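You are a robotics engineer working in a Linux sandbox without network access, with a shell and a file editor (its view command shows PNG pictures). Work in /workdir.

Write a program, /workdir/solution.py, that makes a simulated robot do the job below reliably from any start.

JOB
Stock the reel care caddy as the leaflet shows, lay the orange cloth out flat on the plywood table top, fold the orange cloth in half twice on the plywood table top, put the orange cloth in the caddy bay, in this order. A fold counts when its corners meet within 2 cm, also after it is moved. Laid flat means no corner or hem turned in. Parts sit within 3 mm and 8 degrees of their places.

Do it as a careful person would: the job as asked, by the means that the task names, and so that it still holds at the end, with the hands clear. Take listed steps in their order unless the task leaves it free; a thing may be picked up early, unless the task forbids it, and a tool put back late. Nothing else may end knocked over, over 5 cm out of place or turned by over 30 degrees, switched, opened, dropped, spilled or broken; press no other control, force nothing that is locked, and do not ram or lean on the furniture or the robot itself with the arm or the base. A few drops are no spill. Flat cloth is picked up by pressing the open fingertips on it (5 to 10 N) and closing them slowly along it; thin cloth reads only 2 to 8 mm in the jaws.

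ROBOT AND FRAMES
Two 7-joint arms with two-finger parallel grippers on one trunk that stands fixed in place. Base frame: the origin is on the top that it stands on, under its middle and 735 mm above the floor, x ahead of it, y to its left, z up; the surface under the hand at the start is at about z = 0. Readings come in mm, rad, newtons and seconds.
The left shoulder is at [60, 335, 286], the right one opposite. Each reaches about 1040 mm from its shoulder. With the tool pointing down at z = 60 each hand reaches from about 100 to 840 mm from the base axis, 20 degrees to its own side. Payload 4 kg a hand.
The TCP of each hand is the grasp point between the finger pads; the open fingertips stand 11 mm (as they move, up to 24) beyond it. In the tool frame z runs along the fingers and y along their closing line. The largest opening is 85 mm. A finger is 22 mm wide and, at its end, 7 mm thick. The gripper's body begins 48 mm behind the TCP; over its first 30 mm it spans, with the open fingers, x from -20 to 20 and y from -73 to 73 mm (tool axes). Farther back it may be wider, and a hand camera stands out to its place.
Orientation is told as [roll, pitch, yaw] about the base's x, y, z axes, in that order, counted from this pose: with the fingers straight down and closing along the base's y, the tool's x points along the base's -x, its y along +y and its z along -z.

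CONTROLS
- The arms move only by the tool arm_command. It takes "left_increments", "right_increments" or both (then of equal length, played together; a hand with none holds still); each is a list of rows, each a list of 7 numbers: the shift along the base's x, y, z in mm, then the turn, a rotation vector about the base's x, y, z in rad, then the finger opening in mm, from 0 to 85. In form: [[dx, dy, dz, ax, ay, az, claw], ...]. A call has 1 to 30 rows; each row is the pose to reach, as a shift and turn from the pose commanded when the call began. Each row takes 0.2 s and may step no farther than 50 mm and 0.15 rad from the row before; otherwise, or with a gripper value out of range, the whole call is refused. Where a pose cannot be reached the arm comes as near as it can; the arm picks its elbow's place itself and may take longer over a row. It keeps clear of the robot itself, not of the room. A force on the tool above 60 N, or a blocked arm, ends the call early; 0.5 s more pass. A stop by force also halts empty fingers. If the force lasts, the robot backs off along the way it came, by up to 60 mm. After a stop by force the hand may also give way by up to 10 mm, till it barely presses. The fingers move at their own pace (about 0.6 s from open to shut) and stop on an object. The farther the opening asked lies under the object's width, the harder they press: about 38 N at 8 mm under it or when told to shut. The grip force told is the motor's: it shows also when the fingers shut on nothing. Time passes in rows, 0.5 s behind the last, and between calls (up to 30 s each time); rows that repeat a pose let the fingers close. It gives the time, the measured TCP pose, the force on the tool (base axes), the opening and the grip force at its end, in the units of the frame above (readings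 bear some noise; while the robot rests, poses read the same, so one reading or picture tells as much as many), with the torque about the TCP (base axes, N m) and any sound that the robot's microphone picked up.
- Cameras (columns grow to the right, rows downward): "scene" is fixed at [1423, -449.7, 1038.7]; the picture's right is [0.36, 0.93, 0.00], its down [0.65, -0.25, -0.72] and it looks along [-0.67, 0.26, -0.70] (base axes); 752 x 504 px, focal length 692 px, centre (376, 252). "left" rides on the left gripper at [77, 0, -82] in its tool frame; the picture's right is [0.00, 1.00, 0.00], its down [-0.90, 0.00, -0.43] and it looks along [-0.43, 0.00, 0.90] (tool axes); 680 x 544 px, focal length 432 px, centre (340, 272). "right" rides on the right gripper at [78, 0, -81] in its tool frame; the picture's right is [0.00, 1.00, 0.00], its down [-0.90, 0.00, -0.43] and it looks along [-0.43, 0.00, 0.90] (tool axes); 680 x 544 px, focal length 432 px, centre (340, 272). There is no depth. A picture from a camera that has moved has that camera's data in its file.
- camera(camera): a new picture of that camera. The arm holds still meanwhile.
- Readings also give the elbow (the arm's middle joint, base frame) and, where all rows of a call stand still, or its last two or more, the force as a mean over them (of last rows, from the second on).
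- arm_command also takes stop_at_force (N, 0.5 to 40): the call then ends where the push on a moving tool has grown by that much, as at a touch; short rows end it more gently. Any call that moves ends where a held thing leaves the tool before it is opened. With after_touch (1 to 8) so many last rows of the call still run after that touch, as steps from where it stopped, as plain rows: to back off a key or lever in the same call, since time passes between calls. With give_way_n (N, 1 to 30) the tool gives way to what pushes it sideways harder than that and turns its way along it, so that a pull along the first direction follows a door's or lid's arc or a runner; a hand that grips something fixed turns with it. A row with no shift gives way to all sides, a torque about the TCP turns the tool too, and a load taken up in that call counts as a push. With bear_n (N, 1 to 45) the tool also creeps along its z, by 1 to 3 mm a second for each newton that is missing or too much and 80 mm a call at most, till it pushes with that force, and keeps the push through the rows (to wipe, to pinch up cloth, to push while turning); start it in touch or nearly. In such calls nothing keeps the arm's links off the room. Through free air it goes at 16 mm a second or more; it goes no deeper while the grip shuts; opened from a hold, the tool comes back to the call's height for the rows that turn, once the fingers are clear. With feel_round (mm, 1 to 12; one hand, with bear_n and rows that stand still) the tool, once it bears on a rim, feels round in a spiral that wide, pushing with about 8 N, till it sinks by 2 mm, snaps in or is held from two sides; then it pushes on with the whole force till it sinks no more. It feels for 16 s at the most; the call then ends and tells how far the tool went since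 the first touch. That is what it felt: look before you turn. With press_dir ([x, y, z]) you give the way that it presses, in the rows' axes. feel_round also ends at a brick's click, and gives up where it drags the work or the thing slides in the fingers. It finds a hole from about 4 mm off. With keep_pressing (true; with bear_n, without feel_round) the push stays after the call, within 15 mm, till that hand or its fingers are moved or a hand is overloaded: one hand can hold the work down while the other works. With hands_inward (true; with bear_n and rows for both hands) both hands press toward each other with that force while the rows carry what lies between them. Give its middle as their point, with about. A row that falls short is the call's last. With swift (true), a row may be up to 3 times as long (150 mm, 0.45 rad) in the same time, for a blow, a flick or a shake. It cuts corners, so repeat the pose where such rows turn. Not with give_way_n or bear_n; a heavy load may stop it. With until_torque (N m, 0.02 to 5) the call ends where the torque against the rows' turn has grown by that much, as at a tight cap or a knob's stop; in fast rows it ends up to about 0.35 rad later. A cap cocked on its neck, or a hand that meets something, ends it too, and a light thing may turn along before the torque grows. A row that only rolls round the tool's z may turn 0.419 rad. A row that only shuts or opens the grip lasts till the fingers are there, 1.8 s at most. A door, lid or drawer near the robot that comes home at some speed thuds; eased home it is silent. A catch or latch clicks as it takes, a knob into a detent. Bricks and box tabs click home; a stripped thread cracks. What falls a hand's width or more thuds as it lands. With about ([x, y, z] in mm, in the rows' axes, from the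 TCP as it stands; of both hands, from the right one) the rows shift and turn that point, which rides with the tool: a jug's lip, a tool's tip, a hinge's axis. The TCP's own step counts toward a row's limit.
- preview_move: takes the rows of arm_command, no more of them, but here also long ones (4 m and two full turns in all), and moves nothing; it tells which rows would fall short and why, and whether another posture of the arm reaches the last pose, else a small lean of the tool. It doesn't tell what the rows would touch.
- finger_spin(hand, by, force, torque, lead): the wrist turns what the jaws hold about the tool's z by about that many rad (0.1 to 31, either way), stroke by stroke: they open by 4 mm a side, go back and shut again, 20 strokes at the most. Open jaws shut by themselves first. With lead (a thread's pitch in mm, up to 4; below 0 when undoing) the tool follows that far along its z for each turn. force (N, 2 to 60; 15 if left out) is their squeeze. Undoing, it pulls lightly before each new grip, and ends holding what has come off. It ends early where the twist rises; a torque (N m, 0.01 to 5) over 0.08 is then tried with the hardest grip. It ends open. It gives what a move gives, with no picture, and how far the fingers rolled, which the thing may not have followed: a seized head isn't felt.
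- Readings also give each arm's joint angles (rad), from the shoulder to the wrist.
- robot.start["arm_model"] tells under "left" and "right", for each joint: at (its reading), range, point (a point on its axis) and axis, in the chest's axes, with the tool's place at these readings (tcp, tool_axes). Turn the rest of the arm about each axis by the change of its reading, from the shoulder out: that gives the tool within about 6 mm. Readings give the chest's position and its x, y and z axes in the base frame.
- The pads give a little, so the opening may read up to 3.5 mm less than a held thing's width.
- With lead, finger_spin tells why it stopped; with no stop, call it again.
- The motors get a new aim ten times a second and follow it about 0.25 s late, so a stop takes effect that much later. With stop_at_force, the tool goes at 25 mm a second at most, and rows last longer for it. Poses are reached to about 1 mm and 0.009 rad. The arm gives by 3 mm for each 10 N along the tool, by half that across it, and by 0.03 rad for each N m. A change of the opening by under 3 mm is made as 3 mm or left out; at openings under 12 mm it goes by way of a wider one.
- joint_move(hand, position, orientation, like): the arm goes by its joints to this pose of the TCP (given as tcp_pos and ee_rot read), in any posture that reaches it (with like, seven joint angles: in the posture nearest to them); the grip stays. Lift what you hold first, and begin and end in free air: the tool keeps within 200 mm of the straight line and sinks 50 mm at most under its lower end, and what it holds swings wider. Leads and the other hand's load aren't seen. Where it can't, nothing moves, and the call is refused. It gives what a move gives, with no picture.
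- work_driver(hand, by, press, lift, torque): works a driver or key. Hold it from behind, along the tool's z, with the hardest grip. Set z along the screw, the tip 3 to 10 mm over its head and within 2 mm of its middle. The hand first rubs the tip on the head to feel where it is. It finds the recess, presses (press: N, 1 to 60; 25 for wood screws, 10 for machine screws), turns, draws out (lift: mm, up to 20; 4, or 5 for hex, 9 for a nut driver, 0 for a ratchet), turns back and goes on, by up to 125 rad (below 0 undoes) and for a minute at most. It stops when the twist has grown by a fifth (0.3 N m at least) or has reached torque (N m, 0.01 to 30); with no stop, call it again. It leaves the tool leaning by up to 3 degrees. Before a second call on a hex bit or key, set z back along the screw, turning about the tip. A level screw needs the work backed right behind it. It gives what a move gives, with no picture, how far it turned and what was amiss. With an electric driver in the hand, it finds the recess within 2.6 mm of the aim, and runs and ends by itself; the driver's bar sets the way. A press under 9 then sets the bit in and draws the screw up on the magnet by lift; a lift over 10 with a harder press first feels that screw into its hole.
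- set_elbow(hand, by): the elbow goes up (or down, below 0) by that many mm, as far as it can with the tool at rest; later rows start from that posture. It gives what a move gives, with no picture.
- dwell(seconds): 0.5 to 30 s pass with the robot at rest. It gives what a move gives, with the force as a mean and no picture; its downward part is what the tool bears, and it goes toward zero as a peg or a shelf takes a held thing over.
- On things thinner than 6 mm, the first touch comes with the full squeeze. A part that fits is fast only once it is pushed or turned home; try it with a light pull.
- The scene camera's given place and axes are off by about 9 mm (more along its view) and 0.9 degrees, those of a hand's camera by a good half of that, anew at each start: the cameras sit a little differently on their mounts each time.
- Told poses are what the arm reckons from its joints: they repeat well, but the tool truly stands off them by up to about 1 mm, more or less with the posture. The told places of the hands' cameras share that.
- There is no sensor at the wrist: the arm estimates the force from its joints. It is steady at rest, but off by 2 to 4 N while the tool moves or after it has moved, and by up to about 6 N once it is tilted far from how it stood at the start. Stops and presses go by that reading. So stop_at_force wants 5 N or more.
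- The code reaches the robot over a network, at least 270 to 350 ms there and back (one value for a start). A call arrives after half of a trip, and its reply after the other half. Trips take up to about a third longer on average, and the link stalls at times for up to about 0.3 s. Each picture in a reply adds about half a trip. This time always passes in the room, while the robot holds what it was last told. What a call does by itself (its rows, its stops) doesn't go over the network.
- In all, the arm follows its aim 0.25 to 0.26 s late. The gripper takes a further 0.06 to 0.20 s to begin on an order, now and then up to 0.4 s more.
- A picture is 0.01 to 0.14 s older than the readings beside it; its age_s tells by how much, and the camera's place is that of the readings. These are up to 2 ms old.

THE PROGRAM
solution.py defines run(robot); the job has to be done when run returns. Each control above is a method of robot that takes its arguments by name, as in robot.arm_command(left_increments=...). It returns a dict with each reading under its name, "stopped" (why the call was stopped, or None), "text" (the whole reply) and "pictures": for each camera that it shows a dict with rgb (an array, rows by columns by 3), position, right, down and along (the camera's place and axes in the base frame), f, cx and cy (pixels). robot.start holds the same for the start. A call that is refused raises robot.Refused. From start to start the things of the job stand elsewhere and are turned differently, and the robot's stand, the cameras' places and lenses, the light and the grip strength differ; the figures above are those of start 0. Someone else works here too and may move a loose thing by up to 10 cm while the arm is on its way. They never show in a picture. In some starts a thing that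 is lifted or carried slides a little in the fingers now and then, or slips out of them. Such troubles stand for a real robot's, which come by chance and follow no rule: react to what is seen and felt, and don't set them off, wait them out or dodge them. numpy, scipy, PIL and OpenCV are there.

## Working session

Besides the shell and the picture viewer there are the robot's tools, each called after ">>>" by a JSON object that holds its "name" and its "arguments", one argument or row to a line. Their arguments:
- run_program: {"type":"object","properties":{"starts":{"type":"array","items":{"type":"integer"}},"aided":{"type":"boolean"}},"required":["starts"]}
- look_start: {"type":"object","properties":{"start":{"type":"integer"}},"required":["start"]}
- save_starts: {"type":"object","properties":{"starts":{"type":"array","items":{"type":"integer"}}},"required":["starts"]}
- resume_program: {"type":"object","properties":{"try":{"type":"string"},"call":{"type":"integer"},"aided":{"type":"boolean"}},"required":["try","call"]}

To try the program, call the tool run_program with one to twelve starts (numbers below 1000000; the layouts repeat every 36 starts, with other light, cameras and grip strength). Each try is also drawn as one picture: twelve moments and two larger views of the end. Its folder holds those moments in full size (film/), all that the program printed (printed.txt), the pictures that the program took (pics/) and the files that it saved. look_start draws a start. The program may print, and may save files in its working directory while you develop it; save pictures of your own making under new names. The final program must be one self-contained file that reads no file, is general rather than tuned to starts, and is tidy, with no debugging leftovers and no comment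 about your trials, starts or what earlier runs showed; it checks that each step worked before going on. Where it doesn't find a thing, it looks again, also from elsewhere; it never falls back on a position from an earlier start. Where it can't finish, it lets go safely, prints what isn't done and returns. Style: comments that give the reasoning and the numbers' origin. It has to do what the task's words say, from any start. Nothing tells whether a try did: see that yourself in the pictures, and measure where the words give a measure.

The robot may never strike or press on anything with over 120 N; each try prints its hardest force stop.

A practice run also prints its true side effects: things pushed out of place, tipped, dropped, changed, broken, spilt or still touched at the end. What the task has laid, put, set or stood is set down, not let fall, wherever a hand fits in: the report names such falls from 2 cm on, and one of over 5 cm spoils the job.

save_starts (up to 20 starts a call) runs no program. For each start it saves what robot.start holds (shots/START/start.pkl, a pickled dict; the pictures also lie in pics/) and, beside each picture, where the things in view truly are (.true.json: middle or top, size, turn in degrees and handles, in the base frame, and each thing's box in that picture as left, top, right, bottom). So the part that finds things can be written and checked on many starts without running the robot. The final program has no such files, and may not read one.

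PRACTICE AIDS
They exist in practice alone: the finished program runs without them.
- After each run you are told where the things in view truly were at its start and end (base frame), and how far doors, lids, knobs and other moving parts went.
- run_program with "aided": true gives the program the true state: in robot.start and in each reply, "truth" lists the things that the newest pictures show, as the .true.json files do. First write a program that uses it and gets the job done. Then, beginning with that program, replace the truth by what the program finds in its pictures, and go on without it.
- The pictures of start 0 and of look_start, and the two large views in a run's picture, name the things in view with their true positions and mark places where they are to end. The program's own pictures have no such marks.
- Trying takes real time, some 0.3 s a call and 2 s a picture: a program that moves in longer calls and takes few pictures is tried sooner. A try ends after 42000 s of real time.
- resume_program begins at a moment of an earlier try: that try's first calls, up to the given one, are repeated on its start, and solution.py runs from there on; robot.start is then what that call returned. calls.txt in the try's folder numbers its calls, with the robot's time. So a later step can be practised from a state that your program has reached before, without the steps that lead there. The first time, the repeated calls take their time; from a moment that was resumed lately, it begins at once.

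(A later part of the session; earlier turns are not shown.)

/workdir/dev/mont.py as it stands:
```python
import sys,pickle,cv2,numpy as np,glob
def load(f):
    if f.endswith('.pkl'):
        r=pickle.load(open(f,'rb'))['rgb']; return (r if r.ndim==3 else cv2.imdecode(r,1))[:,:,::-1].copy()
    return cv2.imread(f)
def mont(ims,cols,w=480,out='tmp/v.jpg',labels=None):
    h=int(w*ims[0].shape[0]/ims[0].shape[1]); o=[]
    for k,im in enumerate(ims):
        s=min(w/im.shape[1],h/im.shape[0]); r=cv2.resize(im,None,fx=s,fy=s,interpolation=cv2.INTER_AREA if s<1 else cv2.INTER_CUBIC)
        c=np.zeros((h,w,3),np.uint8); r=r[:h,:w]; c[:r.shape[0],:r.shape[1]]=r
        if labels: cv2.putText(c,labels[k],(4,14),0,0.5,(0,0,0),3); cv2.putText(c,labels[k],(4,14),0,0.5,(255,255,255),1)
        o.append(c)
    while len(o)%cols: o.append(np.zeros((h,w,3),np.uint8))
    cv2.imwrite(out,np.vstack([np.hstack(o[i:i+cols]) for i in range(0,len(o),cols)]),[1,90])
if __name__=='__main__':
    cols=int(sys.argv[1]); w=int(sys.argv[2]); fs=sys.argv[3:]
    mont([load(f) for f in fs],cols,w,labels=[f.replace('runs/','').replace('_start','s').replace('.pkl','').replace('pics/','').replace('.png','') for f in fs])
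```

```bash
cd /workdir; cat src/60_stock.py
```

```text
# ---------------------------------------------------------------------------- stocking

SURE = 0.33             # likeness: a container in plain view gives over 0.4, other things under 0.3
GRIP_HEIGHT = 48.0      # TCP over the foot: the fingertips clear the rack, the palm the caps
HOVER = 80.0            # over the grip: the fingertips pass over all caps
SLIP = 27.0             # a carried foot keeps this far over things: it may slide 20 mm in the fingers

Grip = namedtuple("Grip", "merit room pose")


def hole_of(part, caddy, z=HOLE_Z):
    return to_base(caddy, (HOLE_U[part.hole], HOLE_V, z))


def in_its_hole(view, maps, part, caddy):
    """Whether the picture shows the container upright and fully down in its own hole."""
    rim = hole_of(part, caddy, RACK_Z)
    down = sharpen(view, maps, sunk(part, RACK_Z - HOLE_Z), rim, UP)
    on_top = sharpen(view, maps, part, rim, UP)
    return down.score > max(0.28, on_top.score) and dist(down.foot, rim) < 3.5


def finger_balls(pose):
    """The two fingers and their links as centres and radii."""
    balls = np.array([[0, side * (pose[6] / 2 + out), z, r] for side in (-1, 1) for out, z, r in
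                      ((4, 14, 8), (5, 0, 10), (8, -15, 12), (20, -35, 17))])
    return pose[:3] + balls[:, :3] @ axes_of(pose).T, balls[:, 3]


def in_tool(pose, sighting):
    """The sighting in the tool frame, once the pads have centred the container between them."""
    R = axes_of(pose)
    return Sighting((sighting.foot - pose[:3]) @ R * [1, 0, 1],
                    unit(sighting.axis @ R * [1, 0, 1]), sighting.score)


def upright(held, foot, facing, opening):
    """The pose that has the held container upright with its foot there."""
    pose = pose_at(foot, facing, toward(facing) * np.arctan2(held.axis[0], -held.axis[2]), opening)
    return changed(pose, by=-axes_of(pose) @ held.foot)


class Stocking:
    """Stands the containers in their holes, one after the other."""

    def __init__(self, rig, bench):
        self.rig, self.bench = rig, bench
        self.seen = {}        # by hole: the last sighting of each container that is still out
        self.seated = set()
        self.refuted = []     # (hole, foot) of sightings that a close look didn't bear out

    def hand_for(self, *points):
        """The arm on the bay's side works clear of the leaflet; it is taken if it reaches."""
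        def strain(hand):
            spans = [dist(p[:2], SHOULDER[hand][:2]) for p in points]
            return (max(0, max(spans) - 690, SHORTEST + 15 - min(spans))
                    + self.bench.behind_the_rack(hand))

        return min(HANDS, key=strain)

    def look(self, hand):
        view = self.rig.look(hand)
        return view, paint_maps(view, self.bench.white[hand])

    def missing(self):
        return [part for part in PARTS if part.hole not in self.seated | set(self.seen)]

    def known(self):
        return {hole: Sighting(hole_of(PARTS[hole], self.bench.frame()), UP, 1.0)
                for hole in self.seated} | self.seen

    def gap(self, part, centres, radii):
        """How far these balls keep off the other containers, each taken as a chain of balls."""
        balls = [[0, 0, -1000, 0]]
        for hole, (foot, axis, _) in self.known().items():
            r, height = PARTS[hole].radius, height_of(PARTS[hole])
            if hole != part.hole:
                balls += [[*(foot + axis * s), r] for s in np.linspace(r / 2, height - r / 2, 9)]
        balls = np.array(balls)
        return (np.linalg.norm(centres[:, None] - balls[:, :3], axis=2)
                - balls[:, 3] - radii[:, None]).min()

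    def spot_all(self, hand, centre):
        """Note where one new picture shows the containers that are missing."""
        view, maps = self.look(hand)
        self.bench.follow_caddy(hand, view)
        caddy = self.bench.caddy[hand]
        rests = places(caddy, centre, 200, 3.0)
        rests = rests[np.where(rests[:, 2] > 0, True, self.bench.room_at(rests) > 10)]
        for hole, sighting in self.known().items():
            blank_out(view, maps, PARTS[hole], sighting)
        # The black and the white one come last: the others' caps and labels look like them.
        for part in sorted(self.missing(), key=lambda p: p.bands[0][2] in ("black", "white")):
            here = rests
            for foot in (foot for hole, foot in self.refuted if hole == part.hole):
                here = here[np.linalg.norm(here - foot, axis=1) > 25]
            sighting = find_standing(view, maps, part, here)
            if sighting.score < 0.45:
                if in_its_hole(view, maps, part, caddy):
                    self.seated.add(part.hole)
                    continue
                sighting = max(sighting, find_lying(view, maps, part, here), key=lambda s: s.score)
            if sighting.score > SURE:
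                self.seen[part.hole] = sighting
                blank_out(view, maps, part, sighting)

    def search(self):
        """Look at the bay from several sides, then round the caddy, till all containers show."""
        self.seen = {}
        for u, v in ((0, -26), (0, 90), (0, -230), (240, 0), (-240, 0)):
            spot = to_base(self.bench.frame(), (u, v, 0))
            hand = self.hand_for(spot)
            park(self.rig, self.bench, other(hand))
            for turned in (-1.1, 1.1, 0, -1.9, 1.9):
                # From 70 mm beyond the spot the camera looks back at it and sees things' sides.
                beyond = 70 * toward(heading(outward(hand, spot)) + turned)
                pose = above(hand, at(spot + beyond, 290), turned)
                if can_take(hand, pose) and self.bench.clearance(hand, pose) > 20:
                    travel(self.rig, self.bench, hand, pose)
                    self.spot_all(hand, spot)
                if not self.missing():
                    return
        self.refuted = []

    def top_grips(self, hand, part, foot):
        """Grips from above; closing across the rack's line is best, as so it goes in the hole."""
        along = self.bench.caddy[hand][2]
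        for angle in np.radians(np.arange(-90, 91, 15)):
            pose = reaching(hand, pose_at(foot + UP * GRIP_HEIGHT, along + angle,
                                          opening=2 * part.radius + 23))
            if can_take(hand, pose):
                room = min(self.gap(part, *finger_balls(pose)),
                           self.bench.clearance(hand, pose) + 10, 6)
                yield Grip(room - abs(angle), room, pose)

    def side_grips(self, hand, part, sighting):
        """Grips across a fallen container, with the fingers leaning toward its foot."""
        caddy, (foot, axis, _) = self.bench.caddy[hand], sighting
        along, body = unit(at(axis, 0)), [z for z, r, _ in part.bands if r == part.radius][-1]
        across = np.cross(UP, along)
        for lean, back, s, aside in itertools.product(
                np.radians([45, 35, 25, 15]), (0, np.pi), (min(body - 10, 42), 26), (0, -7, 7)):
            point = foot + axis * s
            pose = pose_at(point + across * aside, heading(along) + back, -along * lean,
                           2 * part.radius + 21)
            pose[:3] -= 10 * axes_of(pose)[:, 2]
            # The shut fingertips stay 2 mm off whatever lies under them.
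            tips = [point + across * (aside + side * (part.radius + out))
                    for side in (-1, 1) for out in (12, 18)]
            lowest = floor_under(caddy, np.array(tips)).max() + 2
            raised = max(0, lowest + tip_drop(changed(pose, opening=2 * part.radius)) - pose[2])
            pose[2] += raised
            if can_take(hand, pose) and lowest < point[2] + part.radius / 3:
                balls = [np.concatenate(pair) for pair in
                         zip(finger_balls(pose), (b[1:] for b in arm_balls(hand, pose)))]
                # Once the container is upright, the hand must still be over the table.
                headroom = ((balls[0] - foot) @ axis - balls[1])[:-4].min()
                room = min(self.gap(part, *balls), self.bench.clearance(hand, pose) + 22, headroom, 8)
                yield Grip(room + 4 * lean - 0.2 * raised - 0.1 * abs(aside) + 0.05 * s, room, pose)

    def best_grip(self, hand, part, sighting):
        grips = (self.top_grips(hand, part, sighting.foot) if sighting.axis[2] == 1
                 else self.side_grips(hand, part, sighting))
        return max(grips, key=lambda grip: grip.merit, default=Grip(-np.inf, -np.inf, None))

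    def close_on(self, hand, part):
        rig, width = self.rig, 2 * part.radius
        # 5 mm under its width presses with about 20 N: enough, and no harm to a thin tube.
        rig.go(hand, *(changed(rig.pose(hand), opening=width + d) for d in (5, -5)))
        return self.holds(hand, part)

    def holds(self, hand, part):
        return (self.rig.read[hand + "_grip_force"] > 8
                and abs(self.rig.width(hand) - 2 * part.radius) < 4)

    def let_go(self, hand, part):
        rig = self.rig
        here = changed(rig.pose(hand), opening=max(rig.opening[hand], 2 * part.radius + 13))
        rig.go(hand, here)
        back = here[:3] - axes_of(here)[:, 2] * HOVER   # out along the fingers
        rig.go(hand, reaching(hand, pose_at(back, here[3], here[4:6], here[6])))

    def look_at_grip(self, hand, part, held):
        view, maps = self.look(hand)
        return view, find_in_grip(view, maps, part, self.rig.pose(hand), held)

    def stand_at(self, hand, part, held, foot, facing):
        """Carry what is held over the caps to that place, set it down upright and let go."""
        rig, opening = self.rig, self.rig.opening[hand]
        high = upright(held, at(foot, TALLEST + SLIP), facing, opening)
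        rig.go(hand, changed(rig.pose(hand), z=max(high[2], 190)), high, step=25)
        if self.holds(hand, part):
            held = self.look_at_grip(hand, part, held)[1]
            rig.go(hand, upright(held, foot + 20 * UP, facing, opening), step=25)
            rig.feel_down(hand, upright(held, foot - 6 * UP, facing, opening), 6)
        self.let_go(hand, part)

    def take(self, hand, part):
        """Grip the standing container; gives its sighting in the tool frame, or None."""
        rig, foot = self.rig, self.seen[part.hole].foot
        grip = self.best_grip(hand, part, self.seen[part.hole]).pose
        # Someone may move it at any time: look from above, and again from between the fingers.
        # From 20 mm aside the camera sees enough of even the squat jar's side.
        hover = changed(grip, opening=WIDE, by=UP * HOVER + 20 * toward(grip[3]))
        travel(rig, self.bench, hand, reaching(hand, hover))
        sighting = find_standing(*self.look(hand), part, places(self.bench.caddy[hand], foot, 21, 2))
        if sighting.score < SURE:
            self.refuted.append((part.hole, foot))
            return None
        self.seen[part.hole], grip = sighting, changed(grip, by=sighting.foot - foot)
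        rig.go(hand, reaching(hand, changed(grip, by=UP * HOVER)))
        if rig.feel_down(hand, grip, 8):
            sighting = sharpen(*self.look(hand), part, sighting.foot, UP)
            # The palm hides the cap now, so the likeness is lower.
            if sighting.score > 0.2 and self.close_on(hand, part):
                return in_tool(rig.pose(hand), sighting)
        self.let_go(hand, part)
        return None

    def low_way(self, part, start):
        """A way for the foot, just over the rack, between the others to its hole; or None."""
        caddy = self.bench.frame()
        across = toward(caddy[2] + np.pi / 2) * (part.radius + 4)
        outline = np.array([UP * -10, UP * 20, UP * 45 + across, UP * 45 - across])
        radii = np.array([part.radius, part.radius, 13, 13])

        def room(way):
            points = np.concatenate([np.linspace(a, b, 16) for a, b in zip(way, way[1:])])
            return self.gap(part, (points[:, None] + outline).reshape(-1, 3), np.tile(radii, 48))

        # Over to a lane that runs along the rack, down that lane, and square to the hole.
        end = HOLE_U[part.hole]
        ways = [np.vstack([start, to_base(caddy, [[u, v, z], [end, v, z], [end, HOLE_V, z]])])
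                for u, v, z in grid((0, 20), (130, 70), 10, start[2]).reshape(-1, 3)]
        best = max(ways, key=lambda way: min(room(way), 8) - 0.01 * sum(map(dist, way, way[1:])))
        return best if room(best) > 3 else None

    def carry(self, hand, part, held):
        """Bring the container over its hole."""
        rig, caddy, grip = self.rig, self.bench.caddy[hand], self.rig.pose(hand)
        start, end, way = self.seen[part.hole].foot, hole_of(part, caddy, RACK_Z + SLIP), None
        # Carried low it has little way to fall; otherwise it goes over all the caps.
        if abs(wrap(caddy[2] - grip[3])) < 0.1 and not self.missing() and start[2] == BAY_Z:
            way = self.low_way(part, at(start, end[2]))
        if way is not None:
            rig.go(hand, *(upright(held, p, caddy[2], grip[6]) for p in way), stop_at_force=10)
        if way is None or dist(rig.pose(hand)[:3], upright(held, end, caddy[2], 0)[:3]) > 5:
            high = upright(held, at(end, TALLEST + SLIP), caddy[2], grip[6])
            if self.holds(hand, part):
                rig.go(hand, changed(rig.pose(hand), z=high[2]), high,
                       upright(held, end, caddy[2], grip[6]), step=25)

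    def insert(self, hand, part, held):
        """Lower the container into its hole and let go; gives None then, else how it is held."""
        rig, opening = self.rig, self.rig.opening[hand]
        for attempt in range(3):
            if not self.holds(hand, part):
                break
            # It may have slid on the way, and the caddy stands loose: look at both.
            view, held = self.look_at_grip(hand, part, held)
            if not self.bench.check_caddy(hand, view):
                rig.go(hand, reaching(hand, changed(rig.pose(hand), z=270)), step=25)
                if not self.bench.follow_caddy(hand, rig.look(hand), 0.24):
                    break
                caddy = self.bench.caddy[hand]
                rig.go(hand, *(upright(held, hole_of(part, caddy, z + SLIP), caddy[2], opening)
                               for z in (TALLEST, RACK_Z)), step=25)
                continue
            caddy = self.bench.caddy[hand]
            over, down = (upright(held, hole_of(part, caddy, z), caddy[2], opening)
                          for z in (RACK_Z + 5, HOLE_Z - 8))
            rig.go(hand, changed(over, z=max(over[2], rig.pose(hand)[2])))
            rig.go(hand, over, down, stop_at_force=6)
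            if attempt and rig.pose(hand)[2] > down[2] + 14 and self.holds(hand, part):
                rig.go(hand, rig.pose(hand), bear_n=8, feel_round=3)
                rig.go(hand, changed(rig.pose(hand), z=down[2]), stop_at_force=6)
            if rig.pose(hand)[2] < down[2] + 14:   # on the rim it would be 28 mm short
                self.let_go(hand, part)
                return None
            rig.go(hand, changed(rig.pose(hand), z=over[2] + 8))
        return held

    def seat(self, hand, part):
        rig, bench, held = self.rig, self.bench, self.take(hand, part)
        if held is None:
            return
        self.refuted, facing = [], rig.pose(hand)[3]
        self.carry(hand, part, held)
        held = self.insert(hand, part, held)
        if held is None:
            rig.go(hand, changed(rig.pose(hand), opening=WIDE, by=15 * toward(bench.caddy[hand][2])))
            view, maps = self.look(hand)
            if bench.check_caddy(hand, view) and in_its_hole(view, maps, part, bench.caddy[hand]):
                self.seated.add(part.hole)
        elif self.holds(hand, part):
            self.stand_at(hand, part, held, self.seen[part.hole].foot, facing)   # to start afresh
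        else:
            self.let_go(hand, part)

    def stand_up(self, hand, part):
        """Pick up a fallen container, turn it upright and stand it on the free table top; gives
        its sighting there."""
        rig, bench, sighting, looks = self.rig, self.bench, self.seen[part.hole], []
        middle = sighting.foot + sighting.axis * height_of(part) / 2
        for turned in (-1.2, 1.2):
            beyond = 10 * toward(heading(outward(hand, middle)) + turned)
            travel(rig, bench, hand, above(hand, at(middle + beyond, 150), turned))
            looks.append(self.look(hand))
        sighting = fit_freely(looks, part, sighting)
        grip = self.best_grip(hand, part, sighting).pose
        if sighting.score < 0.28 or grip is None:
            self.refuted.append((part.hole, self.seen[part.hole].foot))
            return None
        travel(rig, bench, hand, reaching(hand, changed(grip, z=TALLEST + 50)))
        if not rig.feel_down(hand, grip, 7):
            rig.go(hand, changed(rig.pose(hand), by=3 * UP))
        if not self.close_on(hand, part):
            self.let_go(hand, part)
            return None
        self.refuted, grip, options = [], rig.pose(hand), []
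        held = in_tool(grip, sighting)
        for foot, facing in itertools.product(places(bench.frame(), bench.frame(), 280, 40),
                                              np.radians(np.arange(0, 360, 30))):
            if (bench.room_at(foot) > 60 and 350 < dist(foot[:2], SHOULDER[hand][:2]) < 660
                    and abs(from_base(bench.frame(), foot)[0]) < 220):   # short of the cloth
                pose = upright(held, foot, facing, grip[6])
                if all(can_take(hand, changed(pose, by=UP * up)) for up in (0, 140)):
                    room = min(bench.clearance(hand, pose, TALLEST),
                               self.gap(part, *arm_balls(hand, pose)), 30)
                    options.append((room - 0.02 * dist(foot, middle)
                                    - 3 * abs(wrap(facing - grip[3])), foot, facing))
        if not options:
            self.let_go(hand, part)
            return None
        _, foot, facing = max(options, key=lambda option: option[0])
        self.stand_at(hand, part, held, foot, facing)
        return Sighting(foot, UP, 1.0)

    def stock(self):
        """Go on till all containers stand in their holes."""
        for _ in range(4 * len(PARTS)):
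            if self.missing():
                self.search()
            jobs = [(self.hand_for(sighting.foot, hole_of(PARTS[hole], self.bench.frame())),
                     PARTS[hole], sighting) for hole, sighting in sorted(self.seen.items())]
            # In the leaflet's order, except that one which is hemmed in waits for the others.
            rooms = [min(self.best_grip(*job).room, 0) for job in jobs]
            if not jobs:
                break
            hand, part, sighting = jobs[np.argmax(rooms)]
            if max(rooms) < -15:   # more likely a mirage, such as its picture on the leaflet
                self.refuted.append((part.hole, self.seen.pop(part.hole).foot))
                continue
            park(self.rig, self.bench, other(hand))
            self.seen[part.hole] = (self.seat if sighting.axis[2] == 1 else self.stand_up)(hand, part)
            self.seen = {hole: sighting for hole, sighting in self.seen.items() if sighting}
        left = [part.name for part in PARTS if part.hole not in self.seated]
        if left:
            raise Trouble("not in the caddy's holes: " + ", ".join(left))
```

```bash
cd /workdir; cat dev/load.py; cat dev/hook.py; ls runs | tail -14; ls runs/060_start31 | head -20; ls runs/060_start31 | wc -l
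```

```text
import glob,pickle,time,os,sys
for f in sorted(glob.glob('/workdir/src/[1-8]*.py')): exec(compile(open(f).read(),f,'exec'))
np.set_printoptions(precision=2,suppress=True,linewidth=190)
def pic_of(path):
    p=pickle.load(open(path,'rb'))
    if p['rgb'].ndim<3: p['rgb']=cv2.imdecode(p['rgb'],1)
    return p
def state_of(d):
    s=pickle.load(open(d+'/state.pkl','rb')); b=Bench(); vars(b).update(s['bench']); return s['mount'],b
def view_of(d,n):
    m,b=state_of(d); p=pic_of(f'{d}/c{n:03d}.pkl'); return View(p,m.get(p['cam'],np.zeros(6))),p,b
sys.path.insert(0,'/workdir/dev')
from mont import mont


# ======================= dev harness
import sys, os, time, pickle, traceback
np.set_printoptions(precision=2, suppress=True, linewidth=200)
class _Proxy:
    def __init__(s, robot):
        s.r, s.start, s.Refused, s.n, s.np, s.t0 = robot, robot.start, robot.Refused, 0, 0, time.time(); s.truth = {}
        s.keep(robot.start)
    def keep(s, rep):
        for t in rep.get('truth') or []: s.truth[t['name']] = t
    def __getattr__(s, name):
        f = getattr(s.r, name)
        def call(**kw):
            s.n += 1
            try: rep = f(**kw)
            except s.Refused as e:
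                print('  #REFUSED', name, e); s.n -= 1; raise
            s.keep(rep)
            if name == 'camera':
                cam = kw['camera']; s.last = rep['pictures'][cam]; pic = dict(s.last); s.np += 1
                pic['truth'] = rep.get('truth'); pic['cam'] = cam; pic['read'] = {k: v for k, v in rep.items() if k not in ('pictures', 'truth')}
                pic['rgb'] = cv2.imencode('.jpg', np.ascontiguousarray(pic['rgb']), [1, 97, cv2.IMWRITE_JPEG_SAMPLING_FACTOR, 0x111111])[1]
                pickle.dump(pic, open('c%03d.pkl' % s.n, 'wb')); print('  #%d picture %s' % (s.n, cam))
            elif name != 'preview_move':
                hands = [h for h in HANDS if h + '_increments' in kw or kw.get('hand') == h] or []
                opts = {k: v for k, v in kw.items() if 'increments' not in k and k not in ('hand', 'position', 'orientation', 'like')}
                o = '  #%d %.0fs/%.0fr %s %s' % (s.n, rep.get('clock', 0), time.time() - s.t0, name if name != 'arm_command' else '', opts or '')
                for h in hands:
                    o += ' | %s %s F%s w%.1f g%.0f q3,5,6,7 %s ez%d' % (h[0], np.round(rep[h + '_tcp_pos'], 1), np.round(rep[h + '_force']).astype(int), rep[h + '_gripper_width'], rep[h + '_grip_force'], np.round(np.array(rep[h + '_joint angles'])[[2, 4, 5, 6]], 1), rep[h + '_elbow'][2])
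                if rep.get('stopped'): o += ' STOP: ' + rep['stopped'][:110]
                for l in rep.get('text', '').split('\n'):
                    if any(w in l.lower() for w in ('sound', 'heard', 'thud', 'short', 'felt', 'note')): o += ' TXT: ' + l[:160]
                print(o)
            return rep
        return call
_run = run
def run(robot):
    global PROXY
    out = sys.stdout; sys.stdout = open('log.txt', 'w', buffering=1); PROXY = _Proxy(robot)
    try: (dev_run if 'dev_run' in globals() else _run)(PROXY)
    except Exception:
        traceback.print_exc(file=sys.stdout); print(traceback.format_exc()[-300:], file=out)
    sys.stdout = out
def save_state(rig, bench, name='state.pkl'):
    pickle.dump(dict(mount=rig.mount, bench=vars(bench)), open(name, 'wb'))
def load_state(rig, path):
    d = pickle.load(open(path, 'rb')); rig.mount = d['mount']; bench = Bench(); vars(bench).update(d['bench']); return bench
_survey = survey
def survey(rig):
    bench = _survey(rig); save_state(rig, bench)
    print('survey', bench.caddy, bench.leaflet, rig.mount)
    return bench
def _show(x):
    if isinstance(x, Sighting): return 'S(%s %s %.2f)' % (np.round(x.foot, 1), np.round(x.axis, 2), x.score)
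    if isinstance(x, Part): return x.name
    if isinstance(x, (float, np.floating)): return '%.2f' % x
    if isinstance(x, (tuple, list)): return '(' + ', '.join(map(_show, x[:6])) + ')'
    if isinstance(x, np.ndarray): return str(np.round(x, 2)) if x.size < 13 else 'arr'
    if isinstance(x, (str, int, bool, np.bool_, type(None))): return str(x)
    return '.'
def trace(owner, name, args=True):
    f = owner[name] if isinstance(owner, dict) else getattr(owner, name)
    def g(*a, **k):
        t = time.process_time(); r = f(*a, **k)
        print('%s(%s) -> %s [%.1fs]' % (name, ', '.join(x for x in map(_show, a) if x not in ('.', 'arr')) if args else '', _show(r), time.process_time() - t)); return r
    owner.__setitem__(name, g) if isinstance(owner, dict) else setattr(owner, name, g)
for _n in ('find_in_grip', 'fit_freely', 'find_standing', 'find_lying', 'in_its_hole'): trace(globals(), _n)
for _n in ('take', 'insert', 'stand_at'): trace(Stocking, _n)
_fr = fit_rack
def fit_rack(view, pose, free_height=False):
    r = _fr(view, pose, free_height); print('fit_rack %.2f' % r[0], np.round((r[1] - pose) * [1, 1, 100], 2)); return r
058_start9
059_start18
060_start12
060_start15
060_start2
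060_start20
060_start22
060_start26
060_start29
060_start3
060_start31
060_start34
060_start5
060_start8
c006.pkl
c009.pkl
c012.pkl
c015.pkl
c018.pkl
c021.pkl
c024.pkl
c027.pkl
c029.pkl
c031.pkl
c034.pkl
c036.pkl
c038.pkl
c041.pkl
c044.pkl
c050.pkl
c052.pkl
c055.pkl
c058.pkl
c064.pkl
68
```

```bash
cd /workdir; cat dev/x8.py; head -80 runs/060_start31/log.txt; head -5 runs/060_start31/calls.txt
```

```text
import json
def ev(kind, **k):
    print('EV', json.dumps(dict(kind=kind, n=PROXY.n, t=round(RIG.read['clock']), **k), default=lambda x: np.round(x, 2).tolist()))
def cloth_now():
    t = PROXY.truth.get('orange cloth') or {}
    return dict(own=t.get('own_corners'), open=t.get('lies_open'), top=t.get('top_z'))
class TimeUp(BaseException): pass
LIMIT = 800
def wrapm(owner, name, after, before=None):
    f = owner[name] if isinstance(owner, dict) else getattr(owner, name)
    def g(*a, **k):
        if before: before(*a, **k)
        r = f(*a, **k)
        try: after(r, *a, **k)
        except Exception: traceback.print_exc(file=sys.stdout)
        return r
    owner.__setitem__(name, g) if isinstance(owner, dict) else setattr(owner, name, g)
def in_time(*a, **k):
    if RIG.read['clock'] > LIMIT: raise TimeUp()
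_ri = Rig.__init__
def _rinit(self, robot):
    global RIG
    RIG = self; _ri(self, robot)
Rig.__init__ = _rinit
wrapm(Handling, 'look', lambda ol, *a, **k: ev('look', area=ol.area / SIDE ** 2, whole=bool(ol.whole), quad=ol.quad()[:, :2], **cloth_now()))
def _plans(r, self, outline, flip):
    if r: c, poses, lane, way = r[0]; over = HemHold(poses, outline.centre).turns_over(lane); print("NOTE spread", round(c, 2), [(fingertip(q)[:2].round(), round(np.degrees(wrap(q[3] - Hold(poses).heading - np.pi / 2, np.pi)))) for q in poses.values()], lane, "over %.1f" % over)
wrapm(Spreading, 'spread_plans', _plans, in_time)
wrapm(Spreading, 'drag', lambda r, *a: print('NOTE drag'))
wrapm(Spreading, 'stretch', lambda r, s, hold, *a: print('NOTE stretch', round(hold.span), a))
wrapm(Spreading, 'sweep', lambda r, s, p, inward, short: print("NOTE sweep", p[:2].round(), short))
wrapm(Spreading, 'tidy', lambda r, *a: ev('tidied', says=bool(r.is_flat()), faults=[(f[0][:2], f[2]) for f in a[0].faults(r)], **cloth_now()))
wrapm(Handling, 'pinch', lambda r, s, poses, *a: print('NOTE pinch', bool(r), [round(RIG.width(h), 1) for h in poses], [q.round(2).tolist() for q in poses.values()]))
wrapm(Handling, 'slide', lambda r, *a: print('NOTE slid', r and (r[0][:, :2].round().tolist(), round(r[1], 2))))
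def _curls(r, s, quad):
    own = np.array(cloth_now()['own']); ev('curls', seen=r, true=[own[np.linalg.norm(own - c, axis=1).argmin(), 2] for c in quad], quad=quad[:, :2])
wrapm(Handling, 'curls', _curls)
wrapm(Folding, 'ready_to_fold', lambda r, s, ol: print('NOTE ready', r and (r[1], r[3]), 'refusals', s.refusals))
_note = Rig.note
def note(s, reply):
    s.least = min(getattr(s, 'least', 99), reply.get('right_gripper_width', 99)); return _note(s, reply)
Rig.note = note
_th = Folding.take_hem
def take_hem(s, plan, *lim):
    RIG.least = 99; r = _th(s, plan, *lim)
    if plan[3]: print('NOTE hem', r, RIG.least); return r
    reads = [RIG.least]; x = unit(at(axes_of(plan[2][-1])[:, 0], 0)); x *= np.sign(x @ (s.spot - plan[2][-1][:3])); before = cloth_now()['own']
    RIG.robot.camera(camera='scene'); own = np.array(cloth_now()['own']); gap = np.linalg.norm((own[:, None] - own)[..., :2], axis=2).max()
    ev('gauge', says=bool(r), reads=reads, gap=gap, before=before, own=own, tip=fingertip(changed(plan[2][-1], opening=0)), x=x, inward=s.bench.edge[1])
    return r or gap < 20
Folding.take_hem = take_hem
def _carried(r, s, hold, places):
    if isinstance(hold, HemHold): print('NOTE landing', [RIG.pose(h).round(2).tolist() for h in HANDS])
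    if isinstance(hold, RidgeHold):
        RIG.robot.camera(camera='scene'); ev('landed', lane=[*places[-1][0][:2], places[-1][1]], w=[RIG.width(h) for h in HANDS], **cloth_now())
wrapm(Handling, 'lower', _carried)
def _follow(s, ways, step):
    if len(ways) == 1 and step == 18: print('NOTE clamped', RIG.width(next(iter(ways))))
wrapm(Handling, 'follow', lambda *a: None, _follow)
wrapm(Spreading, 'spread', lambda r, s, ol, flip: print('NOTE laid', flip, s.doubled))
wrapm(Folding, 'to_the_edge', lambda r, s, *a: print('NOTE edge', r[1] and (s.bench.overhang(r[0][:2]), [(c[0], c[2][-1]) for c in r[1]]), s.bench.edge))
wrapm(globals(), 'well_folded', lambda r, ol, L, *a: ev('folded', ok=bool(r), L=L, excess=ol.excess(L, SIDE / 2), area=ol.area / SIDE ** 2, **cloth_now()))
wrapm(Folding, 'first_fold', lambda r, *a: ev('fold1', ok=bool(r)))
wrapm(Folding, 'second_fold', lambda r, *a: ev('fold2', ok=bool(r)))
wrapm(Folding, 'stow', lambda r, *a: ev('stowed', ok=bool(r), **cloth_now()))
wrapm(Bench, 'follow_caddy', lambda r, *a: print('follow_caddy', r))
def _lack(ol):
    q = ol.quad(); return round((dist(*q[::2]) - dist(*q[1::2])) / 2, 1)
wrapm(Spreading, 'square_up', lambda r, s, ol: print('NOTE square_up', _lack(ol), '->', _lack(r) if r is not ol else 'not pulled', bool(r.is_flat())))
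def dev_run(robot):
    rig, steps = Rig(robot), list(STEPS); bench = survey(rig); ev('surveyed')
    try: Stocking(rig, bench).stock(); ev('stocked')
    except Exception: traceback.print_exc(file=sys.stdout); ev('stockfail'); let_go_safely(rig)
    save_state(rig, bench)
    try: put_cloth_away(rig, bench, steps); ev('done')
    except TimeUp: ev('timeup')
    finally: save_state(rig, bench, 'state_end.pkl')
    travel_both(rig, bench, {hand: parking(hand) for hand in HANDS})
  #1 2s/5r   | l [535.7 -85.7 450.5] F[ 0 -1  1] w85.3 g0 q3,5,6,7 [-0.1  0.1  1.7  2.4] ez622 | r [ 395.8 -484.9  450. ] F[-2  0 -2] w85.3 g0 q3,5,6,7 [ 0.7 -0.1  1.8 -2.6] ez701
  #2 10s/30r joint_move  | l [499.6 400.4 449.8] F[1 0 2] w85.3 g0 q3,5,6,7 [ 0.  -0.   1.8  0. ] ez683
  #3 19s/55r joint_move  | r [ 409.8 -605.   450. ] F[-1  1  0] w85.3 g0 q3,5,6,7 [ 0.7 -0.3  1.8  0.2] ez675
  #4 20s/58r joint_move  | r [ 409.8 -604.9  450. ] F[-1  1  0] w85.3 g0 q3,5,6,7 [ 0.7 -0.3  1.8  0.2] ez675
  #5 23s/66r   | l [338.1  -5.5 454.3] F[-1  0  1] w85.3 g0 q3,5,6,7 [-0.5  0.   1.2  0. ] ez707
  #6 picture left
fit_rack 0.99 [-0.47  2.33 -0.99]
  #7 28s/79r   | l [ 369.7 -217.5  259.8] F[-1  0  0] w85.3 g0 q3,5,6,7 [-0.7  0.5  1.6  1. ] ez544
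  #8 29s/83r dwell {'seconds': 0.5}
  #9 picture left
fit_rack 0.99 [ 0.52 -2.19 -0.11]
  #10 33s/94r   | l [ 320.7 -167.4  319.8] F[0 0 1] w85.3 g0 q3,5,6,7 [-0.5  0.3  1.6 -0.2] ez616
  #11 34s/97r dwell {'seconds': 0.5}
  #12 picture left
fit_rack 0.97 [ 1.22 -0.58  0.03]
  #13 38s/108r   | l [ 271.2 -116.6  240.3] F[-1  0  1] w85.3 g0 q3,5,6,7 [-0.3  0.1  1.2 -1.3] ez653
  #14 39s/112r dwell {'seconds': 0.5}
  #15 picture left
fit_rack 0.58 [ 0.56 -0.75  0.02]
  #16 44s/124r   | l [500.3 400.6 449.6] F[0 0 1] w85.3 g0 q3,5,6,7 [ 0.1 -0.   1.8  0.1] ez682
  #17 48s/135r   | r [ 321.7 -138.2  453.7] F[ 0 -3  0] w85.3 g0 q3,5,6,7 [-0.1 -0.1  1.3  0.1] ez691
  #18 picture right
fit_rack 0.99 [1.39 0.31 0.09]
  #19 53s/148r   | r [ 364.5 -216.2  259.9] F[-2  0  0] w85.3 g0 q3,5,6,7 [-0.1  0.   1.1 -1.2] ez704
  #20 54s/152r dwell {'seconds': 0.5}
  #21 picture right
fit_rack 1.00 [ 2.98 -5.69 -0.06]
  #22 58s/162r   | r [ 314.6 -166.3  319.7] F[-1 -1  0] w85.3 g0 q3,5,6,7 [-0.2 -0.   1.3  0. ] ez707
  #23 59s/168r dwell {'seconds': 0.5}
  #24 picture right
fit_rack 0.99 [-0.3   0.55 -0.06]
  #25 63s/178r   | r [ 264.9 -117.2  239.9] F[-1 -2  1] w85.3 g0 q3,5,6,7 [-0.4  0.   1.1  1.2] ez706
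  #26 65s/182r dwell {'seconds': 0.5}
  #27 picture right
fit_rack 0.72 [-4.1   2.73 -0.01]
  #28 71s/202r   | r [ 359.8 -554.6  494.8] F[-1  0 -1] w85.3 g0 q3,5,6,7 [ 0.3  0.1  1.4 -0. ] ez703
  #29 picture right
  #30 75s/213r   | r [ 582.  -366.   493.8] F[-1 -1 -2] w85.3 g0 q3,5,6,7 [ 0.  -0.   1.4  0. ] ez695
  #31 picture right
  #32 78s/225r   | r [ 409.4 -605.6  449.8] F[ 0 -1  0] w85.3 g0 q3,5,6,7 [ 0.3 -0.1  1.8  0.1] ez682
survey {'left': array([ 276.54, -208.29,   -0.79]), 'right': array([ 276.46, -209.66,   -0.79])} (np.float64(-235.0), np.float64(200.0), np.float64(155.0)) {'left': array([ 0.35,  2.24,  6.55, -0.  ,  0.  , -0.01]), 'right': array([ 1.89, -3.29, 12.43, -0.  ,  0.  ,  0.  ])}
EV {"kind": "surveyed", "n": 32, "t": 78}
  #33 84s/245r   | l [ 210.3 -278.5  289.6] F[-2  0  1] w85.3 g0 q3,5,6,7 [-0.6  0.4  1.7  0.9] ez552
  #34 picture left
fit_rack 0.77 [-0.4   0.16 -0.23]
follow_caddy True
find_standing(grease jar) -> S([ 273.3 -312.2    8. ] [0. 0. 1.] 0.35) [0.0s]
in_its_hole(grease jar, [ 276.14 -208.13   -0.79]) -> False [0.0s]
find_lying(grease jar) -> S([ 245.3 -327.3   26.9] [0.85 0.53 0.  ] 0.14) [0.1s]
find_standing(cleaner bottle) -> S([ 221.5 -264.1    8. ] [0. 0. 1.] 0.31) [0.0s]
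in_its_hole(cleaner bottle, [ 276.14 -208.13   -0.79]) -> False [0.0s]
find_lying(cleaner bottle) -> S([ 222.9 -269.3   22.5] [-0.62  0.79  0.  ] 0.16) [0.1s]
find_standing(reel oil bottle) -> S([ 351.5 -269.1    8. ] [0. 0. 1.] 0.37) [0.0s]
in_its_hole(reel oil bottle, [ 276.14 -208.13   -0.79]) -> False [0.0s]
find_lying(reel oil bottle) -> S([ 315.3 -281.9   20.5] [0.96 0.28 0.  ] 0.26) [0.1s]
find_standing(swab tube) -> S([ 260.  -180.6    8. ] [0. 0. 1.] 0.41) [0.0s]
in_its_hole(swab tube, [ 276.14 -208.13   -0.79]) -> False [0.0s]
find_lying(swab tube) -> S([ 235.2 -215.5   18.5] [0.56 0.83 0.  ] 0.25) [0.1s]
find_standing(graphite tube) -> S([ 308.2 -222.6    8. ] [0. 0. 1.] 0.38) [0.0s]
in_its_hole(graphite tube, [ 276.14 -208.13   -0.79]) -> False [0.0s]
find_lying(graphite tube) -> S([ 282.  -237.6   15. ] [0.85 0.53 0.  ] 0.26) [0.1s]
find_standing(polish jar) -> S([ 173.7 -211.2    8. ] [0. 0. 1.] 0.38) [0.0s]
in_its_hole(polish jar, [ 276.14 -208.13   -0.79]) -> False [0.0s]
find_lying(polish jar) -> S([ 224.5 -105.2   24.4] [-0.1  -0.99  0.  ] 0.28) [0.7s]
find_standing(wax stick) -> S([ 212.9 -137.5    8. ] [0. 0. 1.] 0.44) [0.0s]
in_its_hole(wax stick, [ 276.14 -208.13   -0.79]) -> False [0.0s]
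find_lying(wax stick) -> S([ 211.8 -158.7   16.4] [0.17 0.98 0.  ] 0.31) [0.1s]
  #35 91s/266r   | l [ 327.6 -236.1  290.2] F[-2  0  1] w85.3 g0 q3,5,6,7 [-0.2  0.1  1.7 -1.1] ez563
  #36 picture left
fit_rack 0.95 [0.42 0.06 0.21]
follow_caddy True
find_standing(cleaner bottle) -> S([ 221.7 -264.1    8. ] [0. 0. 1.] 0.61) [0.0s]
  #37 94s/276r   | l [ 286.8 -327.   136.3] F[0 0 0] w85.3 g0 q3,5,6,7 [-0.2  0.2  1.4 -0.5] ez474
  #38 picture left
find_standing(grease jar) -> S([ 272.6 -312.     8. ] [0. 0. 1.] 0.43) [0.0s]
  #39 96s/281r   | l [ 272.4 -311.3  136.5] F[ 1 -1  1] w61.2 g0 q3,5,6,7 [-0.3  0.2  1.4 -0.6] ez491
  #40 100s/292r  {'stop_at_force': 8} | l [ 273.2 -312.2   55.1] F[ 0 -1  2] w61.2 g0 q3,5,6,7 [-0.3  0.3  1.3 -0.6] ez459
  #41 picture left
  #42 103s/301r   | l [ 273.1 -312.3   55.4] F[0 0 2] w38.1 g20 q3,5,6,7 [-0.3  0.3  1.3 -0.6] ez459
take(left, grease jar) -> S([ 0.2 -0.  47.4] [-0.01  0.   -1.  ] 0.48) [0.2s]
1 1.7 s arm_command
2 9.6 s joint_move
3 18.7 s joint_move
4 19.8 s joint_move
5 23.3 s arm_command
```

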